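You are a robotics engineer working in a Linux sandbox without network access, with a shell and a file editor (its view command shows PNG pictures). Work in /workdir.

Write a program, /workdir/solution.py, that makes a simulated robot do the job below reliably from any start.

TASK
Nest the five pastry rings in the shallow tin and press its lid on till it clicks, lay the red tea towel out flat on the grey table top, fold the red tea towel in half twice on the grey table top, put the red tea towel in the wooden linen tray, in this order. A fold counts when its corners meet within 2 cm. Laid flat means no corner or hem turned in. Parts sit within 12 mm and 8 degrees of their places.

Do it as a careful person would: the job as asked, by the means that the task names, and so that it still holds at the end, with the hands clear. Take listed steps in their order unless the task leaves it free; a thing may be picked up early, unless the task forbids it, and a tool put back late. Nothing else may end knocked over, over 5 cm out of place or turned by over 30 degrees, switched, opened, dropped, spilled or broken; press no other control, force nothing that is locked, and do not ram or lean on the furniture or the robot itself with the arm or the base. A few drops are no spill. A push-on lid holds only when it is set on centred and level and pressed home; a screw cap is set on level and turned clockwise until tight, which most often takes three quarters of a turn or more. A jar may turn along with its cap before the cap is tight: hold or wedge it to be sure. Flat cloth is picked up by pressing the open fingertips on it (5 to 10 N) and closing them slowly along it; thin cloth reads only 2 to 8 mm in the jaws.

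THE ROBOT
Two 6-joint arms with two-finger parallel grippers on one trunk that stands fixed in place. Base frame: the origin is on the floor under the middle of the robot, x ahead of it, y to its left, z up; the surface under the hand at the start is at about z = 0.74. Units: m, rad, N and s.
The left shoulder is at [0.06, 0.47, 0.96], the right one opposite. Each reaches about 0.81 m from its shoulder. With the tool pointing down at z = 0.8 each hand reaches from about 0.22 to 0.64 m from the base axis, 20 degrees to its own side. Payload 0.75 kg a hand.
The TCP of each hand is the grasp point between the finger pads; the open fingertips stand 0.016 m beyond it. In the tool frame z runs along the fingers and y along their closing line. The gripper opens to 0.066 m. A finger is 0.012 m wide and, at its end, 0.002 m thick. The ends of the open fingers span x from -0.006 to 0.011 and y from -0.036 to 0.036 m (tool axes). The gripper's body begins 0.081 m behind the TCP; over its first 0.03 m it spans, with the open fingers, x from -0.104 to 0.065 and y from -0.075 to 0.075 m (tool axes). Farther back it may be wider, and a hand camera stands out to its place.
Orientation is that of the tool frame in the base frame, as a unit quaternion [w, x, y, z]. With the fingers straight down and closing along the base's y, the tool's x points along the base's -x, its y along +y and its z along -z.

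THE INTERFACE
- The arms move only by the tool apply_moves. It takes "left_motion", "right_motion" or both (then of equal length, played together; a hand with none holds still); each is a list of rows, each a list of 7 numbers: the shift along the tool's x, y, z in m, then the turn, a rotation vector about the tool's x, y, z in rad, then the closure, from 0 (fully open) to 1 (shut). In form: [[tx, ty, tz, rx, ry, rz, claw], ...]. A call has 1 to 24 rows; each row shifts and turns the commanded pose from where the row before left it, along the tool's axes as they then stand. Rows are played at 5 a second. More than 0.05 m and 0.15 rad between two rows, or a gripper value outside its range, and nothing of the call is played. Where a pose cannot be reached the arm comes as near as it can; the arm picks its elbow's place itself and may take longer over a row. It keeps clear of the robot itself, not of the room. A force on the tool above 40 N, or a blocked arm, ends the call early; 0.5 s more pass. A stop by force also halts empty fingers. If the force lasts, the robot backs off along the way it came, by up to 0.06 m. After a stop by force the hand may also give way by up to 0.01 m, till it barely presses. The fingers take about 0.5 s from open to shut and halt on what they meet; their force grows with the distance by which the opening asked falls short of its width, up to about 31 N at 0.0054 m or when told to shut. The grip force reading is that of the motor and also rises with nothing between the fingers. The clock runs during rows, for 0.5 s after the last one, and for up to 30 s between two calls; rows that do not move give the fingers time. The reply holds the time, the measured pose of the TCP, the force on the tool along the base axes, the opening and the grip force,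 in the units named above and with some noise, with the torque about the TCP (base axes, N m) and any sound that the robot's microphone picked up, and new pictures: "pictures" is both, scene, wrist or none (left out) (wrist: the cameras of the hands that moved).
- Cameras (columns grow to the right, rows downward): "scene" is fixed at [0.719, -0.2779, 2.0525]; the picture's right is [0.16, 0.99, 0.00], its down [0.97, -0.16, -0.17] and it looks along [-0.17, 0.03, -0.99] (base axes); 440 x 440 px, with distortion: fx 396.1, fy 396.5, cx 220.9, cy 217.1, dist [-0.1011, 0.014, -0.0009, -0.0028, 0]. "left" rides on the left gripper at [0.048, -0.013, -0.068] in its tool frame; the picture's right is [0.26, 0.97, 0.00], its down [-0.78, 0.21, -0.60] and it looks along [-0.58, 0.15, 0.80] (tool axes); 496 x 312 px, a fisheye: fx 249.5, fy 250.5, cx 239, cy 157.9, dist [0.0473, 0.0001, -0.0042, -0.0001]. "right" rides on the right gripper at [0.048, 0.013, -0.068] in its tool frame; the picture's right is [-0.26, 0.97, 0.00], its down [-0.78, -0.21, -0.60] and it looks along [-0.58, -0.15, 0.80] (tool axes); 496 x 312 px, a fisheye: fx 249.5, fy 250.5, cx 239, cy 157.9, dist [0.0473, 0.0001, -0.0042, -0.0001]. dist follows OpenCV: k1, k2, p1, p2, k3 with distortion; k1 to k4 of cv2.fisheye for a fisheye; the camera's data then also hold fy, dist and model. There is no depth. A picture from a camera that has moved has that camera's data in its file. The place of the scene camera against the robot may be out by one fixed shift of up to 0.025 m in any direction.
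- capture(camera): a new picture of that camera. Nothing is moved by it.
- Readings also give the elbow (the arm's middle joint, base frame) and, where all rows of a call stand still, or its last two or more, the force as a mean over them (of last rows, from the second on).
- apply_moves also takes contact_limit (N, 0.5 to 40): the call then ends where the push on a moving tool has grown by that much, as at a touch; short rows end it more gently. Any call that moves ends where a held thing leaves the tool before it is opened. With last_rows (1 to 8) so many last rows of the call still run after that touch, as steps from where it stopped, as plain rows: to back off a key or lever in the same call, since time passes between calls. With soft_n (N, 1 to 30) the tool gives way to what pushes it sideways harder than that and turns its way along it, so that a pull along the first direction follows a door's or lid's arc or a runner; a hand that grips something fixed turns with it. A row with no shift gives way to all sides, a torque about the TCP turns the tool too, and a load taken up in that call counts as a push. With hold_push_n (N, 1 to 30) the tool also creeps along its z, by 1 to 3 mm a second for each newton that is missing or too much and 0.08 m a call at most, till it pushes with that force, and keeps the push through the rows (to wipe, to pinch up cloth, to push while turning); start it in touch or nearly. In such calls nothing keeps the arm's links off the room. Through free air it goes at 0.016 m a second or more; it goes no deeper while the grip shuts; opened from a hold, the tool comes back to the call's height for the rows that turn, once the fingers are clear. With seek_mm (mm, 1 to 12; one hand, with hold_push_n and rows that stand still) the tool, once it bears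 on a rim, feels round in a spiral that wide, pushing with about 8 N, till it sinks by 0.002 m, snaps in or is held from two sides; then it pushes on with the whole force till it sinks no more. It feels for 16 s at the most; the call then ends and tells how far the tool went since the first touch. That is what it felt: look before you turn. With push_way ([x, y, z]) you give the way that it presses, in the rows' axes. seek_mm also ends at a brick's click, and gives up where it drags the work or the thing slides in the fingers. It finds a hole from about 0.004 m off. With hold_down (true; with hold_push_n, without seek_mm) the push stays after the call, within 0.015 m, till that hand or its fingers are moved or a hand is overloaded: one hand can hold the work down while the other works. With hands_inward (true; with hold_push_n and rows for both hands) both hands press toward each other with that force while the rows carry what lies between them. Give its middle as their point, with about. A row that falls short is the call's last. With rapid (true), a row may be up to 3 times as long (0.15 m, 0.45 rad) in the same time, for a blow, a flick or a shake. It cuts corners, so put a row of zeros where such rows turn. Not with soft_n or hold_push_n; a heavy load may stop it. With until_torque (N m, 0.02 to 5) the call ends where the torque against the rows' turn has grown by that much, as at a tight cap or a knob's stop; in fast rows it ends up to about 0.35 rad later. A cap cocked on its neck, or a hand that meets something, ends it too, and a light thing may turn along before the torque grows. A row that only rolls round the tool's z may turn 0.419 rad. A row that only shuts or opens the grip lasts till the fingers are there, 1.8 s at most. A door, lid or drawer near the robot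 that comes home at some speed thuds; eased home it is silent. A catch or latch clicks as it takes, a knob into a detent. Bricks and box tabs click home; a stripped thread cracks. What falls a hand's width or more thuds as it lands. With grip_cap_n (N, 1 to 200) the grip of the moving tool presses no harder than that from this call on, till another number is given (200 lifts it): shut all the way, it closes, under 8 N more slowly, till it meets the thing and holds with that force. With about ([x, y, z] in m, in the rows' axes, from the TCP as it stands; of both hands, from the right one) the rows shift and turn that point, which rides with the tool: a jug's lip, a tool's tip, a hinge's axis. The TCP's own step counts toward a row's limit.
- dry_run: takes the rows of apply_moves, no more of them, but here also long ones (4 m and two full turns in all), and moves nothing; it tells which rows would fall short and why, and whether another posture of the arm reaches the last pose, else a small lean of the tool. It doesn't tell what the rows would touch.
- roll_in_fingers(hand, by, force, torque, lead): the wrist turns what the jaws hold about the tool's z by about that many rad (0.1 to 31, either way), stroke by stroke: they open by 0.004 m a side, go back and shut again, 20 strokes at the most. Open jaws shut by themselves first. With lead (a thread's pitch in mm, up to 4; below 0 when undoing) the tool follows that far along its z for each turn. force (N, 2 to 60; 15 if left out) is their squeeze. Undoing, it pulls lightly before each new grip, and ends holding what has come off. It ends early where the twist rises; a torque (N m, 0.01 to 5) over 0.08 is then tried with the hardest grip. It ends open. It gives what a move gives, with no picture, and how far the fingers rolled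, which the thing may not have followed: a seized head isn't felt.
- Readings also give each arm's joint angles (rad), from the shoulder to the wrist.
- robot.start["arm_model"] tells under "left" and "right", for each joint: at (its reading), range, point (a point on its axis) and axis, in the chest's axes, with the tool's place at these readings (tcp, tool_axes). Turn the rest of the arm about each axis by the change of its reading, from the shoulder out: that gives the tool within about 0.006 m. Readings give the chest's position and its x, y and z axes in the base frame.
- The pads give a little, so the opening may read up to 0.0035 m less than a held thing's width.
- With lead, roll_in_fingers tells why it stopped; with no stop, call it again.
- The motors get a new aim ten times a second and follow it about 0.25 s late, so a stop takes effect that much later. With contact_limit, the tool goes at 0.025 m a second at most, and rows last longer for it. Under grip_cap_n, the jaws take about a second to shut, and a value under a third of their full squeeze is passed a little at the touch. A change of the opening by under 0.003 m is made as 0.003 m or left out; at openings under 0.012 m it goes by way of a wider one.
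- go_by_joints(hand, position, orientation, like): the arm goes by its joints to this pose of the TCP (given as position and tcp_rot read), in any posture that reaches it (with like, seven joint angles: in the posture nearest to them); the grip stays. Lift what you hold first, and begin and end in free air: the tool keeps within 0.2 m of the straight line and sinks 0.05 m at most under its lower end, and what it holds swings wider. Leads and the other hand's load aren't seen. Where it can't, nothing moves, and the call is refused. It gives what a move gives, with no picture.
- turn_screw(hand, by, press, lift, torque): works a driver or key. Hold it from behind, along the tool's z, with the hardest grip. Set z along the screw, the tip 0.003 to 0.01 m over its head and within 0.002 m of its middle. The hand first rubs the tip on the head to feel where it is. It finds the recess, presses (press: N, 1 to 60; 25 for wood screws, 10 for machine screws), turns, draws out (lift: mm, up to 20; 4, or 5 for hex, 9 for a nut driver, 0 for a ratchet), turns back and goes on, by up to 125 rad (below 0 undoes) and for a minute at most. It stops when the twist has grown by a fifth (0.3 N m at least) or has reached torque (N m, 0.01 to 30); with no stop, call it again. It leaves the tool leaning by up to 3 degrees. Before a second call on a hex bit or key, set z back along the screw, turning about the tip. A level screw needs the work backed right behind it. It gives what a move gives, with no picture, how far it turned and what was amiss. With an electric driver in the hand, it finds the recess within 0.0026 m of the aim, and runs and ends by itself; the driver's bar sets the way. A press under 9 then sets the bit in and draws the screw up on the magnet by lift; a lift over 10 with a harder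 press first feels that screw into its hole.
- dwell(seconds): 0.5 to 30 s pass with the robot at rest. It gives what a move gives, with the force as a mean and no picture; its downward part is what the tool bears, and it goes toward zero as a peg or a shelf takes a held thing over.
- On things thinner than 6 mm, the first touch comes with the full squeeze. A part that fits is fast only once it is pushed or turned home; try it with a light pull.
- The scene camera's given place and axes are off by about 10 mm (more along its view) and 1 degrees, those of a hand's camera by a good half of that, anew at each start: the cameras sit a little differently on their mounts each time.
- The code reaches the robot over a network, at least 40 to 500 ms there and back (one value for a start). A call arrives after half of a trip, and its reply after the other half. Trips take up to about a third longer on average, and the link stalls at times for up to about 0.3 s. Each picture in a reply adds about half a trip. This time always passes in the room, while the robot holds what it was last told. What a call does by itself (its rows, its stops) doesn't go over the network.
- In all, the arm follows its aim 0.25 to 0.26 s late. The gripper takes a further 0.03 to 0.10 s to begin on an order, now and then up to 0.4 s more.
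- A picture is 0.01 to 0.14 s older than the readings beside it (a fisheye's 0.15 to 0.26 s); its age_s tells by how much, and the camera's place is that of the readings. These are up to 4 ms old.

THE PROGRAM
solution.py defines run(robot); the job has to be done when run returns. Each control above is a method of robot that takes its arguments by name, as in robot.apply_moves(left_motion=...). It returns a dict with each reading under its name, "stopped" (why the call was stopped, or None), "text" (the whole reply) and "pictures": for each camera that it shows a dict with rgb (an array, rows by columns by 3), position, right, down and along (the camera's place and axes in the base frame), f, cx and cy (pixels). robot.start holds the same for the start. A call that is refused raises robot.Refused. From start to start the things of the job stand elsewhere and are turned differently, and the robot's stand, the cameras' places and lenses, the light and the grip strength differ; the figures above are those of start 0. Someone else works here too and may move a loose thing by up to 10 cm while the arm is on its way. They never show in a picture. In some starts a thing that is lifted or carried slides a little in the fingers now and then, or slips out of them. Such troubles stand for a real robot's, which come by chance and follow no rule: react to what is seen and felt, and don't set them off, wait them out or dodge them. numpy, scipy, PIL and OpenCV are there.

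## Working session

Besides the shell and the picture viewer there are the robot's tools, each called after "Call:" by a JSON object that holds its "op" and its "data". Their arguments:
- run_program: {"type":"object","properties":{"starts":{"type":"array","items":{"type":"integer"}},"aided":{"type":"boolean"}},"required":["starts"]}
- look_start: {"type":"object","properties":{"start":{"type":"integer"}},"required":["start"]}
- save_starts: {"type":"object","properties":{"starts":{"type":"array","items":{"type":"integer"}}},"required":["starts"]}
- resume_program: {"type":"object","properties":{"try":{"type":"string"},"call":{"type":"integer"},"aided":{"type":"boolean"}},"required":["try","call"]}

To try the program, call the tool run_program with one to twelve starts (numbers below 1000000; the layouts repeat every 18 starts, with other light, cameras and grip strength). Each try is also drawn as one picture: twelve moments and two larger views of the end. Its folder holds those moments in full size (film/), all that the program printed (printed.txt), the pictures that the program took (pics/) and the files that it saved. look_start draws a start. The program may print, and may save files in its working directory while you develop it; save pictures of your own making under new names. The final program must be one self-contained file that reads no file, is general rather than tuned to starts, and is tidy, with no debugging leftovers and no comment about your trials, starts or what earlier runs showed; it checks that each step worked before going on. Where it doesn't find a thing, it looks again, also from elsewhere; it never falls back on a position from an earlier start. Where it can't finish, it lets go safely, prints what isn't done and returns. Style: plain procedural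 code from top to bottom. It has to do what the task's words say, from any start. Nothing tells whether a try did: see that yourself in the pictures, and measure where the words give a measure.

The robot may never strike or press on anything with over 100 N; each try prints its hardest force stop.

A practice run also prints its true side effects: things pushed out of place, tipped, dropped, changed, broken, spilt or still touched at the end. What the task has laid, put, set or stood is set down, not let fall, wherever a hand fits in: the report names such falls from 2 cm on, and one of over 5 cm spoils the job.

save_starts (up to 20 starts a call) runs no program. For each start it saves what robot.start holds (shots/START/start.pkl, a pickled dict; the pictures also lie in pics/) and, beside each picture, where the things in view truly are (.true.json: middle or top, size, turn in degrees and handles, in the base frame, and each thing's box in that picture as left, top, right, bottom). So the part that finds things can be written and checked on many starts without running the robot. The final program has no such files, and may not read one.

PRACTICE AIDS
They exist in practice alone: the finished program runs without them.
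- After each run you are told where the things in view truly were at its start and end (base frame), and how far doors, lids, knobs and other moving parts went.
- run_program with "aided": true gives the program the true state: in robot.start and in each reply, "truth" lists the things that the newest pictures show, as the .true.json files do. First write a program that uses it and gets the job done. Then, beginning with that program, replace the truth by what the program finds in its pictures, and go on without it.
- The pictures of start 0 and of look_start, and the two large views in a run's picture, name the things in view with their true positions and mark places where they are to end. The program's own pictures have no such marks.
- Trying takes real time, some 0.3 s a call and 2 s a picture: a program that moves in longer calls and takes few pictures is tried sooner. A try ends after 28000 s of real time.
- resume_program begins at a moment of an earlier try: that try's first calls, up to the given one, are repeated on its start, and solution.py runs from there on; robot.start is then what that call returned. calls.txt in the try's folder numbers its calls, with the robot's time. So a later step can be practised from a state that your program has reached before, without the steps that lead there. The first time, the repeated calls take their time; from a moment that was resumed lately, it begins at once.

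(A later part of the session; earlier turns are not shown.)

View /workdir/v/a.png

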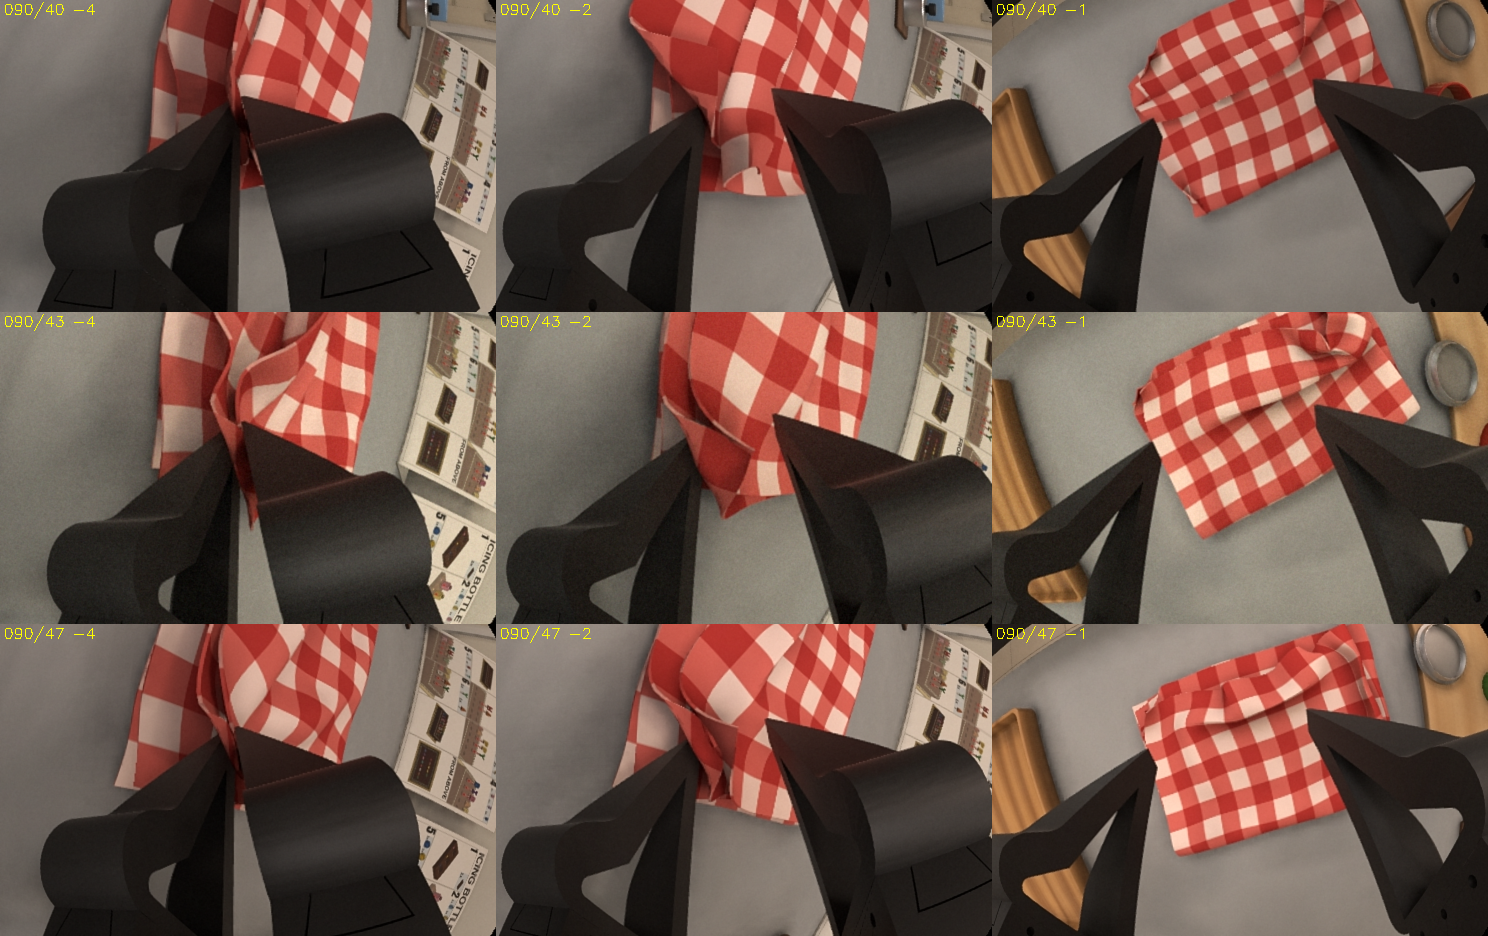

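```bash
cd /workdir && cat exp/k2.py && cat exp/e65.py && cat exp/dev.py
```

```text
import traceback
def variant(base): return int(os.path.basename(os.getcwd())[:3]) - base
def snap(*hands):
    for h in hands: S['pics'].append(dict(look(h), clock=S['reading']['clock']))
def scene():
    r = call('capture', camera='scene'); S['pics'].append(dict(rgb=r['pictures']['scene']['rgb'], hand='scene'))
def look_over(point, yaw=20, distance=0.27):
    S['pics'] += table_views([(point[0], point[1], yaw)], distance)
    return S['pics'][-1]
def stack(tag):
    c = pairs(tag)
    if c is not None: print('STACK', tag, 'A,B,C from D', ((c - c[3]) * 1000).round().astype(int).tolist()[:3], 'tips', ((tips('right') - c[3]) * 1000).round().astype(int).tolist(), 'spread', round(1000 * max(norm(a - b) for a in c for b in c)))
    return c
def draw_out_corners(corners):
    for h in ('right', 'left'):
        tip, inward, _ = see_corners({h: (corners[h], -45 * SIDE[h], 0)})[h]
        corners[h] = np.array([0.26, S['lane'] + 0.16 * SIDE[h], CLOTH_TOP])
        slide({h: (tip + 0.022 * level(inward), corners[h] + 0.022 * level(inward))})
        if h == 'right':
            move(h, *overhead_pose(h, corners[h], 0.19, 0))
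def clear_lane():
    left = min(*slab_corners(S['board'])[:, 1], S['things']['tin'][0][1] - 0.036, 0.11)
    S['lane'] = left - 0.035 - TOWEL[1] / 2
    S['tray home'] = tray = find_tray()
    overlap = slab_corners(tray)[:, 1].max() - (S['lane'] - TOWEL[1] / 2 - 0.05)
    if overlap > 0:
        draw_tray(tray, -overlap - 0.012)
    S['tray'] = (tray[0] - [0, max(overlap + 0.012, 0) * (overlap > 0), 0], *tray[1:])
def quick_corners():
    plan = chart(table_views([(0.36, S['lane'], 0)], 0.33), (0.16, S['lane'] - 0.3), (0.7, S['lane'] + 0.26), step=0.002)
    outline = towel_outline(plan)
    corners = {h: outermost(outline, 135 * SIDE[h]) for h in HANDS}
    draw_out_corners(corners)
    return corners
def seen(found): return {h: (f[0].round(4).tolist(), round(f[1]), round(float(f[2]), 2)) for h, f in found.items()}
def first_fold(corners):
    S['facing'] = {'left': 45, 'right': -45}
    found = see_corners({h: (corners[h], -45 * SIDE[h], 0) for h in HANDS})
    print('corners 1', seen(found)); pairs('before 1')
    held = scrape_corners(found, {'left': 90, 'right': -90})
    depth = {h: held[h] @ level(found[h][1]) for h in HANDS}
    c = pairs('scraped 1')
    print('depth', depth, 'tails', ((c[0] - tips('left')) * 1000).round(), ((c[1] - tips('right')) * 1000).round())
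    half = (TOWEL[1] - 0.707 * sum(depth.values())) / 2 + 0.002
    x, y = 0.26, S['lane']
    carry([(0.36, y, TABLE + 0.2, 0), (0.36, y, TABLE + 0.5, 0), (x + 0.01, y, TABLE + 0.5, 0), (x, y, TABLE + 0.485, 0)], half, rest=10)
    pairs('hang')
    stroke = [(0.02, 0.482), (0.05, 0.466), (0.08, 0.442), (0.12, 0.405), (0.16, 0.363), (0.2, 0.322), (0.24, 0.282), (0.27, 0.252), (0.285, 0.242), (0.29, 0.237)]
    sweep([(x + ahead, y, TABLE + z, 0) for ahead, z in stroke], half)
    carry([(x + 0.22, y, TABLE + 0.21, 0), (x + 0.15, y, TABLE + 0.15, 0), (x + 0.09, y, TABLE + 0.1, 0)], half, speed=0.15, rest=2)
    snap(*HANDS); c = pairs('near'); mark('near 1')
    S['f1'] = half, depth
    return finish_first()
def finish_first(height=0.03, short=0.0):
    half, depth = S['f1']; c = pairs('near')
    below = {'left': at_height(c[3], 0), 'right': at_height(c[2], 0)}
    across = unit(below['left'] - below['right']); ahead = np.cross(across, UP); middle = (below['left'] + below['right']) / 2
    goals = {h: reaching(h, middle + SIDE[h] * half * across + (0.707 * depth[h] + short) * ahead + (TABLE + height) * UP, heading(ahead) + S['facing'][h]) for h in HANDS}
    travel({h: [(p + [0.008, 0, 0.025], R)] for h, (p, R) in goals.items()}, speed=0.08, rest=1); snap(*HANDS); pairs('hover')
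    travel({h: [(p, R)] for h, (p, R) in goals.items()}, speed=0.08, rest=1)
    c = pairs('over'); print('tips from corners', ((tips('left') - c[3]) * 1000).round(), ((tips('right') - c[2]) * 1000).round())
    release()
    c = pairs('FOLD1'); mark('fold 1')
    return c
def turn_half(c):
    ahead = heading(c[3] - c[2]) - 90
    middle = at_height((c[2] + c[3]) / 2 + 0.118 * level(ahead), CLOTH_TOP)
    goal = np.array([0.39, min(S['lane'] + 0.06, -0.1), CLOTH_TOP])
    turn_on_table(middle, goal, 100 - ahead, 0.105)
    c = pairs('turned'); mark('turned')
    return c
def grab_far(c):
    ahead = heading(c[2] - c[3])
    guess = {'right': at_height(c[2], CLOTH_TOP), 'left': at_height(c[2], CLOTH_TOP + 0.008) + 0.232 * level(ahead + 90)}
    found = see_corners({h: (guess[h], ahead - 135 * SIDE[h], {'left': -30, 'right': -30}[h]) for h in HANDS})
    print('corners 2', seen(found))
    held = scrape_corners(found, {'left': 90, 'right': 90})
    depth = {h: held[h] @ level(found[h][1]) for h in HANDS}
    c = pairs('scraped 2'); snap(*HANDS)
    print('depth', depth, 'tails', ((c[1] - tips('right')) * 1000).round(), ((c[2] - tips('right')) * 1000).round())
    S['facing'] = {'left': -45, 'right': -135}
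    middle, half = (tips('left') + tips('right')) / 2, norm((tips('left') - tips('right'))[:2]) / 2 + 0.001
    ahead = heading(tips('left') - tips('right')) - 90
    S['f2'] = half, depth, ahead
    carry([(*(middle + 0.02 * level(ahead))[:2], TABLE + 0.165, ahead)], half, speed=0.15, rest=1)
    pairs('drawn out'); mark('drawn out')
def flip(lean=(25, 45), height=0.025, width=0.03, inset=(0.03, 0.03)):
    half, depth, ahead = S['f2']; lean = dict(zip(HANDS, lean))
    c = pairs('before flip')
    u, v = level(ahead), level(ahead + 90)
    end = {'right': at_height((c[0] + c[3]) / 2, TABLE + height) + inset[0] * u + inset[1] * v}
    end['left'] = end['right'] + 2 * half * v
    ways = {}
    for h in HANDS:
        start = tips(h); ways[h] = []
        for t, z in ((0.3, 0.145), (0.55, 0.12), (0.78, 0.08), (0.92, 0.05), (1.0, height)):
            p = at_height(start + t * (end[h] - start), TABLE + z)
            upright = reaching(h, p, ahead + S['facing'][h] - 90 * SIDE[h] * t)
            ways[h].append(posed(p, between(upright, leaning(p, ahead + S['facing'][h] - 90 * SIDE[h] * t, ahead - 45 * SIDE[h], lean[h]), min(1, 1.3 * t))[1]))
        print(h, 'slack', [round(float(slack(h, *pose)), 2) for pose in ways[h]])
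    travel(ways, speed=0.12, rest=1)
    stack('over'); snap(*HANDS); mark('over 2')
    work_jaws(HANDS, [width] * 4)
    stack('open'); snap(*HANDS)
    out = {h: level(ahead + 125 * SIDE[h]) for h in HANDS}
    travel({h: [(tool(h)[0] + 0.025 * out[h] + 0.012 * UP, tool(h)[1]), (tool(h)[0] + 0.03 * out[h] + 0.07 * UP, tool(h)[1])] for h in HANDS}, speed=0.08)
    c = stack('FOLD2'); mark('fold 2'); rest_hand('left'); look_over(c[3] + [0.07, 0.1, 0], 0, 0.25)
def run(robot):
    prepare(robot); S['limit'] = 280; S['pics'] = []
    try:
        skip_rings(); rest_hand('left'); clear_lane()
        c = first_fold(quick_corners())
        grab_far(turn_half(c))
        flip()
        print('DONE')
    except Exception:
        print(traceback.format_exc()[-600:])
    save(); savelog()


# ---- development harness
import pickle, time, os
np.set_printoptions(precision=4, suppress=True, linewidth=200)
LOG = []
_call = call
def call(control, **arguments):
    if S['reading']['clock'] > S.get('limit', 1e9): raise RuntimeError('time limit')
    S.setdefault('heard', '')
    reply = _call(control, **arguments)
    if reply.get('heard'): print('HEARD', reply['heard'])
    if control != 'capture':
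        S['n'] = S.get('n', 0) + 1
    LOG.append(dict(control=control, n=S.get('n', 0), r={k: v for k, v in reply.items() if k != 'text'}, cmd=dict(S['command']), claw=dict(S['claw']), tag=S.get('tag', '')))
    return reply
def save(name='state'):
    pickle.dump({k: v for k, v in S.items() if k != 'robot'}, open(name + '.pkl', 'wb'))
    print('saved', name, 'at call', S.get('n'), 'clock', S['reading']['clock'])
def savelog():
    pickle.dump(LOG, open('log.pkl', 'wb'))
def restore(robot, path):
    S.update(pickle.load(open(path, 'rb')))
    S['robot'] = robot
    S['reading'] = {**S['reading'], **robot.start}
def show(h, p=None, tag=''):
    P, R = tool(h)
    r = S['reading']
    print(tag, h, r['clock'], 'at', P, '' if p is None else 'err %s' % np.round((P - p) * 1000, 1), 'F', r[h + '_contact_force'], 'gap', gap(h), r[h + '_grip_force'])
def truth():
    r = call('capture', camera='scene')
    return {t['name']: t for t in r['truth']}
def start_number():
    return int(os.getcwd().split('start')[-1].split('_')[0])
def quick(robot):
    begin(robot)
    path = '/workdir/cal/%d.pkl' % start_number()
    if os.path.exists(path):
        S.update(pickle.load(open(path, 'rb')))
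        return False
    S['views'] = survey()
    pickle.dump({k: S[k] for k in ('errors', 'mount', 'fingers', 'views')}, open(path, 'wb'))
    return True
def towel_truth(tag=''):
    t = truth().get('red tea towel')
    if t is None:
        print(tag, 'towel not in view'); return None
    c = np.array(t['own_corners'])
    print(tag, 'towel', c.round(3).tolist(), 'open', t['lies_open'], 'top', t['top_z'], 'sides', norm(c - np.roll(c, -1, 0)).round(3), {k: v for k, v in t.items() if k not in ('own_corners', 'corners', 'name', 'box', 'lies_open', 'top_z', 'centre')})
    return c
import builtins, sys
def print(*a, **k):
    if os.path.basename(os.path.dirname(os.getcwd())) == 'runs':
        with open('out.txt', 'a') as f: builtins.print('[%s]' % S.get('reading', {}).get('clock', 0), *a, file=f)
    else:
        builtins.print(*a, **k)
def rejoin(robot, folder):
    restore(robot, '/workdir/runs/%s/state.pkl' % folder)
    log = pickle.load(open('/workdir/runs/%s/log.pkl' % folder, 'rb'))
    entry = [l for l in log if l['control'] != 'capture' and l['r'].get('clock', 0) <= robot.start['clock'] + 0.01][-1]
    S['command'], S['claw'], S['adrift'] = dict(entry['cmd']), dict(entry['claw']), set()
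    S['reading'] = {**S['reading'], **entry['r'], **robot.start}
    print('rejoined at', entry['r']['clock'], robot.start['clock'])
def tname(n): return {'tin':'shallow tin','lid':'deep tin lid'}.get(n,n+' pastry ring')
def trace(what, name, pose, score, views, *more):
    T = {t['name']: t for t in S['reading'].get('truth', [])}.get(tname(name))
    print(what, name, 'score %.2f' % score, 'foot', (pose[0] * 1000).round(1), 'tilt %.1f' % degrees_between(pose[1], UP), '' if T is None else 'true %s %s' % (((middle_of(name, pose) - T['centre']) * 1000).round(), T['tilt']), *more)
    S.setdefault('trace', []).append(dict(what=what, name=name, pose=pose, score=score, clock=S['reading']['clock'], others=others_than(name), held=S['held'], views=[{k: v[k] for k in v if k not in ('tint', 'shade', 'free', 'with held', *RINGS)} for v in views]))
def save(name='state'):
    slim = lambda v: {k: v[k] for k in v if k not in ('tint', 'shade', 'free', 'with held', *RINGS)}
    pickle.dump({k: ([slim(x) for x in v] if k in ('views', 'pics', 'over') else v) for k, v in S.items() if k != 'robot'}, open(name + '.pkl', 'wb'))
    print('saved', name, 'at call', S.get('n'), 'clock', S['reading']['clock'])
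def keep_chart(plan, corners=()):
    views = S.get('charted'); views = views if isinstance(views, list) else [views]
    P = plan['points']; best = np.zeros(P.shape[:2]); im = np.zeros(P.shape[:2] + (3,), np.uint8)
    for v in views:
        uv = project(v, P); d = v['place'] - P; w = ((sample(v['free'], uv) > 0.99) + 1e-3) * d[..., 2] / norm(d) ** 3
        m = w > best; im[m] = sample(v['rgb'], uv)[m]; best = np.maximum(best, w)
    im = im[:, :, ::-1].copy(); c = (plan['cloth'] > 0.55).astype(np.uint8)
    im[(c - cv2.erode(c, disc(1))) > 0] = (0, 255, 0)
    for tip, way, sc in corners:
        for an in (way - 45, way + 45):
            cv2.line(im, *[tuple((((q[:2] - P[0, 0, :2]) / plan['step'])[::-1]).round().astype(int).tolist()) for q in (tip, tip + 0.05 * level(an))], (255, 255, 0), 1)
    im = np.ascontiguousarray(im[::-1, ::-1])
    cv2.putText(im, '%d ' % S['reading']['clock'] + ' '.join('%.2f' % c[2] for c in corners), (3, 14), 0, 0.45, (0, 255, 255), 1)
    S.setdefault('charts', []).append(im)
def prepare(robot):
    quick(robot)
    S['grey'] = {h: table_tint([v for v in S['views'] if v['hand'] == h]) for h in HANDS}
    for v in S['views']: develop(v)
def towel_truth(tag=''):
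    if 'truth' not in S['robot'].start: return None
    t = truth().get('red tea towel')
    if t is None:
        print(tag, 'towel not in view'); return None
    c = np.array(t['own_corners'])
    print(tag, 'towel', c.round(3).tolist(), 'open', t['lies_open'], 'top', t['top_z'])
    return c
def skip_rings():
    S['board'] = find_slab(BOARD, S['views'], (0.1, -0.1), (0.7, 0.5))
    import json, glob
    for f in glob.glob('/workdir/shots/%d/pics/*.true.json' % (start_number() % 18)) + glob.glob('/workdir/shots/%d/pics/*.true.json' % (start_number() % 18 + 18)):
        for t in json.load(open(f))['things']:
            if t['name'] == 'shallow tin': S['things']['tin'] = (np.array(t['centre']), UP)
def save(name='state'):
    slim = lambda v: {k: v[k] for k in v if k not in ('tint', 'shade', 'free', 'with held', *RINGS)}
    pickle.dump({k: ([slim(x) for x in v] if k in ('views', 'pics', 'over') else v) for k, v in S.items() if k not in ('robot', 'charted')}, open(name + '.pkl', 'wb'))
    print('saved', name, 'at call', S.get('n'), 'clock', S['reading']['clock'])
def pairs(tag):
    if 'truth' not in S['robot'].start: return None
    t = truth().get('red tea towel')
    if t is None: print(tag, 'not seen'); return
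    c = np.array(t['own_corners']); mm = lambda v: (v * 1000).round().astype(int).tolist()
    print(tag, 'A-D', mm(c[0] - c[3]), 'B-C', mm(c[1] - c[2]), 'C', mm(c[2]), 'D', mm(c[3]), 'top', t['top_z'], 'open', t['lies_open'], 'spread', round(1000 * max(norm(a - b) for a in c for b in c)))
    S.setdefault('pairs', []).append((tag, S['reading']['clock'], c, {h: tips(h) for h in HANDS}))
    return c
def mark(name):
    print('MARK', name, S['reading']['clock'])
```

```bash
cd /workdir && cat src/10_base.py src/20_motion.py && wc -l src/*.py
```

```text
"""Nest the pastry rings in the tin, press its lid on, then spread, fold and put away the tea towel."""
import cv2
import numpy as np
from scipy import ndimage, sparse
from scipy.linalg import block_diag
from scipy.optimize import least_squares, minimize
from scipy.sparse.csgraph import connected_components
from scipy.spatial import cKDTree
from scipy.spatial.transform import Rotation

HANDS = ('left', 'right')
SIDE = {'left': 1.0, 'right': -1.0}
UP = np.array([0.0, 0.0, 1.0])
JAW = 0.066                 # widest opening
TIP = 0.016                 # fingertips beyond the TCP
FINGER = [(0.016, -0.002, 0.009, 0.002), (-0.010, -0.008, 0.012, 0.011), (-0.035, -0.014, 0.016, 0.025),
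          (-0.055, -0.020, 0.020, 0.050), (-0.068, -0.030, 0.005, 0.050)]   # sections: z, least x, most x, thickness
GRIPPER = np.array([[x, side * y, -0.081] for x, y in ((0.072, 0.04), (0.02, 0.078), (-0.045, 0.05)) for side in (-1, 1)])
TRUNK = np.array([0.162, 0.91])     # front and top of the platform that the arms stand on
UPPER_ARM = np.array([0.05955, 0.0, 0.3])
FOREARM = 0.3
WRIST = 0.1998
JOINT_LOW = np.array([-2.9, -1.7, 0.25, -2.9, 0.25, -2.9])
JOINT_HIGH = np.array([2.9, 1.195, 3.0, 2.9, 2.15, 2.9])
MID_POSTURE = np.array([0.7, 0.4, 1.4, 0.0, 1.4, 0.7])

S = {}                      # what is known about the robot and the table right now


class Trouble(Exception):
    """A step could not be done."""


# ---------------------------------------------------------------- geometry

def unit(v):
    v = np.asarray(v, float)
    return v / np.maximum(np.linalg.norm(v, axis=-1, keepdims=True), 1e-12)


def norm(v):
    return np.linalg.norm(v, axis=-1)


def rot(v):
    return cv2.Rodrigues(np.asarray(v, float))[0]


def rotvec(R):
    return Rotation.from_matrix(R).as_rotvec()


def rot_z(a):
    c, s = np.cos(a), np.sin(a)
    return np.array([[c, -s, 0], [s, c, 0], [0, 0, 1.0]])


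def rot_y(a):
    c, s = np.cos(a), np.sin(a)
    return np.array([[c, 0, s], [0, 1.0, 0], [-s, 0, c]])


def swing(a, b):
    """The smallest turn that takes direction a to direction b."""
    axis = np.cross(a, b)
    return rot(unit(axis) * np.arctan2(norm(axis), np.dot(a, b)))


def degrees_between(a, b):
    return np.degrees(np.arccos(np.clip(unit(a) @ unit(b), -1, 1)))


def heading(v):
    return np.degrees(np.arctan2(v[1], v[0]))


def level(degrees):
    """The level direction with this heading."""
    return np.array([np.cos(np.radians(degrees)), np.sin(np.radians(degrees)), 0.0])


def at_height(p, z):
    return np.array([p[0], p[1], z])


def hand_axes(yaw=0.0, tilt=0.0, roll=0.0):
    """Fingers down and camera facing heading yaw; tilt swings the fingertips forward (degrees)."""
    return rot_z(np.radians(yaw)) @ rot_y(-np.radians(tilt)) @ rot([np.radians(roll), 0, 0]) @ np.diag([-1.0, 1.0, -1.0])


# ---------------------------------------------------------------- arm model

def shoulder(h):
    return np.array([0.06, 0.47 * SIDE[h], 0.96])


def forward(h, q):
    """Tool pose of the ideal arm at joint angles q."""
    s = -SIDE[h]
    upper = rot_z(s * q[0]) @ rot_y(q[1])
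    fore = upper @ rot_y(q[2])
    R = fore @ rot_z(s * q[3]) @ rot_y(q[4]) @ rot_z(s * q[5])
    return shoulder(h) + upper @ UPPER_ARM + FOREARM * fore[:, 2] + WRIST * R[:, 2], R


def inverse(h, p, R):
    """Joint angles of the ideal arm, elbow up; the arm is stretched toward a pose that is too far."""
    s = -SIDE[h]
    w = p - WRIST * R[:, 2] - shoulder(h)
    turn = np.arctan2(w[1], w[0])
    length, crook = norm(UPPER_ARM), np.arctan2(UPPER_ARM[0], UPPER_ARM[2])
    bend = np.arccos(np.clip((w @ w - length ** 2 - FOREARM ** 2) / (2 * length * FOREARM), -1, 1))
    lean = np.arctan2(np.hypot(w[0], w[1]), w[2]) - np.arctan2(FOREARM * np.sin(bend), length + FOREARM * np.cos(bend))
    M = (rot_z(turn) @ rot_y(lean + bend)).T @ R
    return np.array([s * turn, lean - crook, bend + crook, s * np.arctan2(M[1, 2], M[0, 2]),
                     np.arccos(np.clip(M[2, 2], -1, 1)), s * np.arctan2(M[2, 1], -M[2, 0])])


def true_tool(h, q, errors):
    """Tool pose at read joint angles q. errors: joint zeros, camera mount, arm base, joint gains (6 each)."""
    p, R = forward(h, q + errors[:6] + errors[18:24] * (q - MID_POSTURE))
    B = rot(errors[15:18])
    return shoulder(h) + errors[12:15] + B @ (p - shoulder(h)), B @ R


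def true_camera(h, q, errors):
    p, R = true_tool(h, q, errors)
    place, axes = S['mount'][h]
    return p + R @ (place + errors[6:9]), R @ rot(errors[9:12]) @ axes


def joints_for(h, p, R):
    """The joint readings at which the tool truly has this pose."""
    e = S['errors'][h]
    B = rot(e[15:18])
    q = inverse(h, shoulder(h) + B.T @ (p - shoulder(h) - e[12:15]), B.T @ R)
    return (q - e[:6] + e[18:24] * MID_POSTURE) / (1 + e[18:24])


def slack(h, p, R):
    """How far the joints stay from their ends (rad) and the gripper from the trunk (0.1 m); below 0 is out of reach."""
    q = joints_for(h, p, R)
    p, R = forward(h, q)
    body = p + GRIPPER @ R.T
    return min(np.min(q - JOINT_LOW), np.min(JOINT_HIGH - q), 10 * np.min(np.max(body[:, ::2] - TRUNK, axis=1)))


def read_pose(h):
    w, x, y, z = S['reading'][h + '_tcp_rot']
    return np.array(S['reading'][h + '_position'], float), Rotation.from_quat([x, y, z, w]).as_matrix()


def read_joints(h):
    return inverse(h, *read_pose(h))


def tool(h):
    """Where the tool truly is."""
    return true_tool(h, read_joints(h), S['errors'][h])


def gap(h):
    return S['reading'][h + '_finger_gap']


# ---------------------------------------------------------------- moving

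def call(control, **arguments):
    reply = getattr(S['robot'], control)(**arguments)
    S['reading'] = {**S['reading'], **reply}
    S['heard'] += str(reply.get('heard') or '')
    return reply


def play(paths, claws=None, pictures=None, **options):
    """Send the hands through lists of commanded poses, one pose a row. Returns the last reply."""
    count = len(next(iter(paths.values())))
    for first in range(0, count, 24):
        motions = {}
        for h, poses in paths.items():
            rows = []
            for k in range(first, min(first + 24, count)):
                (p0, R0), (p, R) = S['command'][h], poses[k]
                if claws and h in claws:
                    S['claw'][h] = float(np.clip(claws[h][k], 0, 1))
                rows.append([float(v) for v in (*(R0.T @ (p - p0)), *rotvec(R0.T @ R), S['claw'][h])])
                S['command'][h] = (p, R)
            motions[h + '_motion'] = rows
        if pictures and first + 24 >= count:
            options['pictures'] = pictures
        reply = call('apply_moves', **motions, **options)
        if reply['stopped'] or 'out of reach' in reply['text']:
            print('a move fell short:', reply['stopped'] or [reply[k] for k in reply if 'out of reach' in k])
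            for h in paths:
                S['command'][h] = read_pose(h)
                S['adrift'].add(h)
            break
    return reply


def between(a, b, t):
    return a[0] + t * (b[0] - a[0]), a[1] @ rot(t * rotvec(a[1].T @ b[1]))


def eased(courses, speed, spin=0.6):
    """Rows along routes of commanded poses, with a soft start and end so that the arm does not overshoot."""
    cost = np.max([[max(norm(b[0] - a[0]) / speed, norm(rotvec(a[1].T @ b[1])) / spin, 1e-6)
                    for a, b in zip(route, route[1:])] for route in courses.values()], axis=0)
    marks = np.r_[0, np.cumsum(cost)] / 0.2
    for count in range(1, 400):
        k = np.arange(count)
        pace = np.minimum(1.0, np.minimum((k + 1) / 2.5, ((count - k) / 4.0) ** 1.5))
        if pace.sum() >= marks[-1]:
            break
    places = np.interp(np.cumsum(pace) / pace.sum() * marks[-1], marks, np.arange(len(marks)))
    index = np.minimum(places.astype(int), len(cost) - 1)
    return {h: [between(route[i], route[i + 1], t - i) for i, t in zip(index, places)] for h, route in courses.items()}


def friction_lead(h, q, ways):
    """How far the command must lie beyond q for the joints to get there, moving these ways (-1 to 1)."""
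    load = 1.0 + 2.6 * np.sin(q[1]) + 1.0 * np.sin(q[1] + q[2])
    rising = np.array([-0.006, -0.008 * load, -0.008, -0.006, -0.007, -0.006])
    sinking = np.array([0.006, 0.007, 0.012, 0.006, 0.007, 0.006])
    share = (np.clip(ways, -1, 1) + 1) / 2
    learned = S['lead'][h]
    return (1 - share) * (rising + learned[0]) + share * (sinking + learned[1])


def travel(ways, speed=0.22, claws=None, rest=0, **options):
    """Take the hands through lists of true poses (of equal length)."""
    courses, ends = {}, {}
    for h, poses in ways.items():
        before, last = read_joints(h), tool(h)
        courses[h] = [S['command'][h]]
        for pose in poses:
            q = joints_for(h, *pose)
            share = min(1.0, 0.03 / max(norm(pose[0] - last[0]), 0.2 * norm(rotvec(last[1].T @ pose[1])), 1e-6))
            near = before if share == 1.0 else joints_for(h, *between(pose, last, share))
            way = np.clip((q - near) / 0.0012, -1, 1)
            courses[h].append(forward(h, q + friction_lead(h, q, way)))
            before, last = q, pose
        ends[h] = (q, way)
    paths = {h: path + path[-1:] * rest for h, path in eased(courses, speed).items()}
    count = len(next(iter(paths.values())))
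    reply = play(paths, {h: [c] * count for h, c in (claws or {}).items()}, **options)
    S['last aim'] = ends
    return reply


def move(h, p, R, claw=None, **options):
    return travel({h: [(np.asarray(p, float), R)]}, claws=None if claw is None else {h: claw}, **options)


def learn_friction(h):
    """Take what the last move through free air left over into the lead of later ones."""
    q, way = S['last aim'][h]
    miss = np.clip(q - read_joints(h), -0.012, 0.012) * (np.abs(way) > 0.9)
    S['lead'][h] += np.array([np.where(way < 0, 0.7, 0.3), np.where(way > 0, 0.7, 0.3)]) * miss
    S['lead'][h] = np.clip(S['lead'][h], -0.025, 0.025)


def settle_both(poses, within=0.0015, tries=2, **options):
    """Move one or both hands through free air, then take up what the joints' friction has left over."""
    for _ in range(tries):
        reply = travel({h: [pose] for h, pose in poses.items()}, **{'speed': 0.1, **options})
        for h in poses:
            learn_friction(h)
        if all(norm(tool(h)[0] - p) < within for h, (p, R) in poses.items()):
            break
    return reply


def settle(h, p, R, within=0.0008, tries=3, **options):
    return settle_both({h: (p, R)}, within, tries, **options)


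def resync(h):
    """Bring the robot's aim and ours together again after a move that fell short."""
    p, R = read_pose(h)
    x, y, z, w = Rotation.from_matrix(R).as_quat()
    try:
        call('go_by_joints', hand=h, position=p.tolist(), orientation=[w, x, y, z])
    except S['robot'].Refused:
        pass
    S['command'][h] = (p, R)
    S['adrift'].discard(h)


def raised(pose, height):
    return at_height(pose[0], max(pose[0][2], height)), pose[1]


def routes(starts, goals):
    """Poses from start to goal for each hand, straight in the joints so that none passes its end, and without a dip."""
    ends = {h: (joints_for(h, *starts[h]), joints_for(h, *goals[h])) for h in goals}
    steps = np.linspace(0, 1, int(max(np.abs(b - a).max() for a, b in ends.values()) / 0.15) + 2)[1:]
    return {h: [raised(true_tool(h, a + t * (b - a), S['errors'][h]), min(starts[h][0][2], goals[h][0][2])) for t in steps]
            for h, (a, b) in ends.items()}


def fly_both(goals, height, claw=None, **options):
    """One or both hands go up to a safe height, across, and down to their goals."""
    for h in S['adrift'] & set(goals):
        resync(h)
    starts = {h: raised(tool(h), height) for h in goals}
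    across = routes(starts, {h: raised(goal, height) for h, goal in goals.items()})
    up = int(any(starts[h][0][2] > tool(h)[0][2] + 0.003 for h in goals))
    down = int(any(p[2] < height for p, _ in goals.values()))
    return travel({h: [starts[h]] * up + across[h] + [goals[h]] * down for h in goals},
                  claws=None if claw is None else {h: claw for h in goals}, **options)


def fly(h, goal, height, claw=None, **options):
    return fly_both({h: goal}, height, claw, **options)


def handiest(h, choices, hindrance=None):
    """Of choices (cost, pose, more places to be reached with its axes), the pose that suits the arm best."""
    best = (np.inf, None)
    for cost, (p, R), places in sorted(choices, key=lambda choice: choice[0]):
        if cost >= best[0]:
            break
        room = min(slack(h, place, R) for place in (p, *places))
        cost += 15 * max(0.0, 0.14 - room) + 50 * max(0.0, 0.04 - room)
        if cost < best[0] and room > 0:
            best = min(best, (cost + (hindrance(p, R) if hindrance else 0), (p, R)), key=lambda choice: choice[0])
    if best[1] is None:
        raise Trouble('a place is out of reach')
    return best[1]


def claw_for(width):
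    return 1 - min(width, JAW) / JAW


def jaws(widths, rows=3, **options):
    """Open or shut the fingers gradually while the hands stay."""
    claws = {h: list(np.linspace(S['claw'][h], claw_for(w), rows + 1)[1:]) + [claw_for(w)] for h, w in widths.items()}
    return play({h: [S['command'][h]] * (rows + 1) for h in widths}, claws, **options)


def begin(robot):
    S.update(robot=robot, reading=dict(robot.start), adrift=set(), heard='', held=None, things={})
    S['command'] = {h: read_pose(h) for h in HANDS}
    S['claw'] = {h: claw_for(gap(h)) for h in HANDS}
    S['errors'] = {h: np.zeros(24) for h in HANDS}
    S['lead'] = {h: np.zeros((2, 6)) for h in HANDS}
  163 src/10_base.py
  185 src/20_motion.py
  113 src/30_camera.py
  141 src/40_calib.py
   67 src/45_table.py
  232 src/50_round.py
  472 src/60_nest.py
  334 src/70_cloth.py
  196 src/80_towel.py
 1903 total
```

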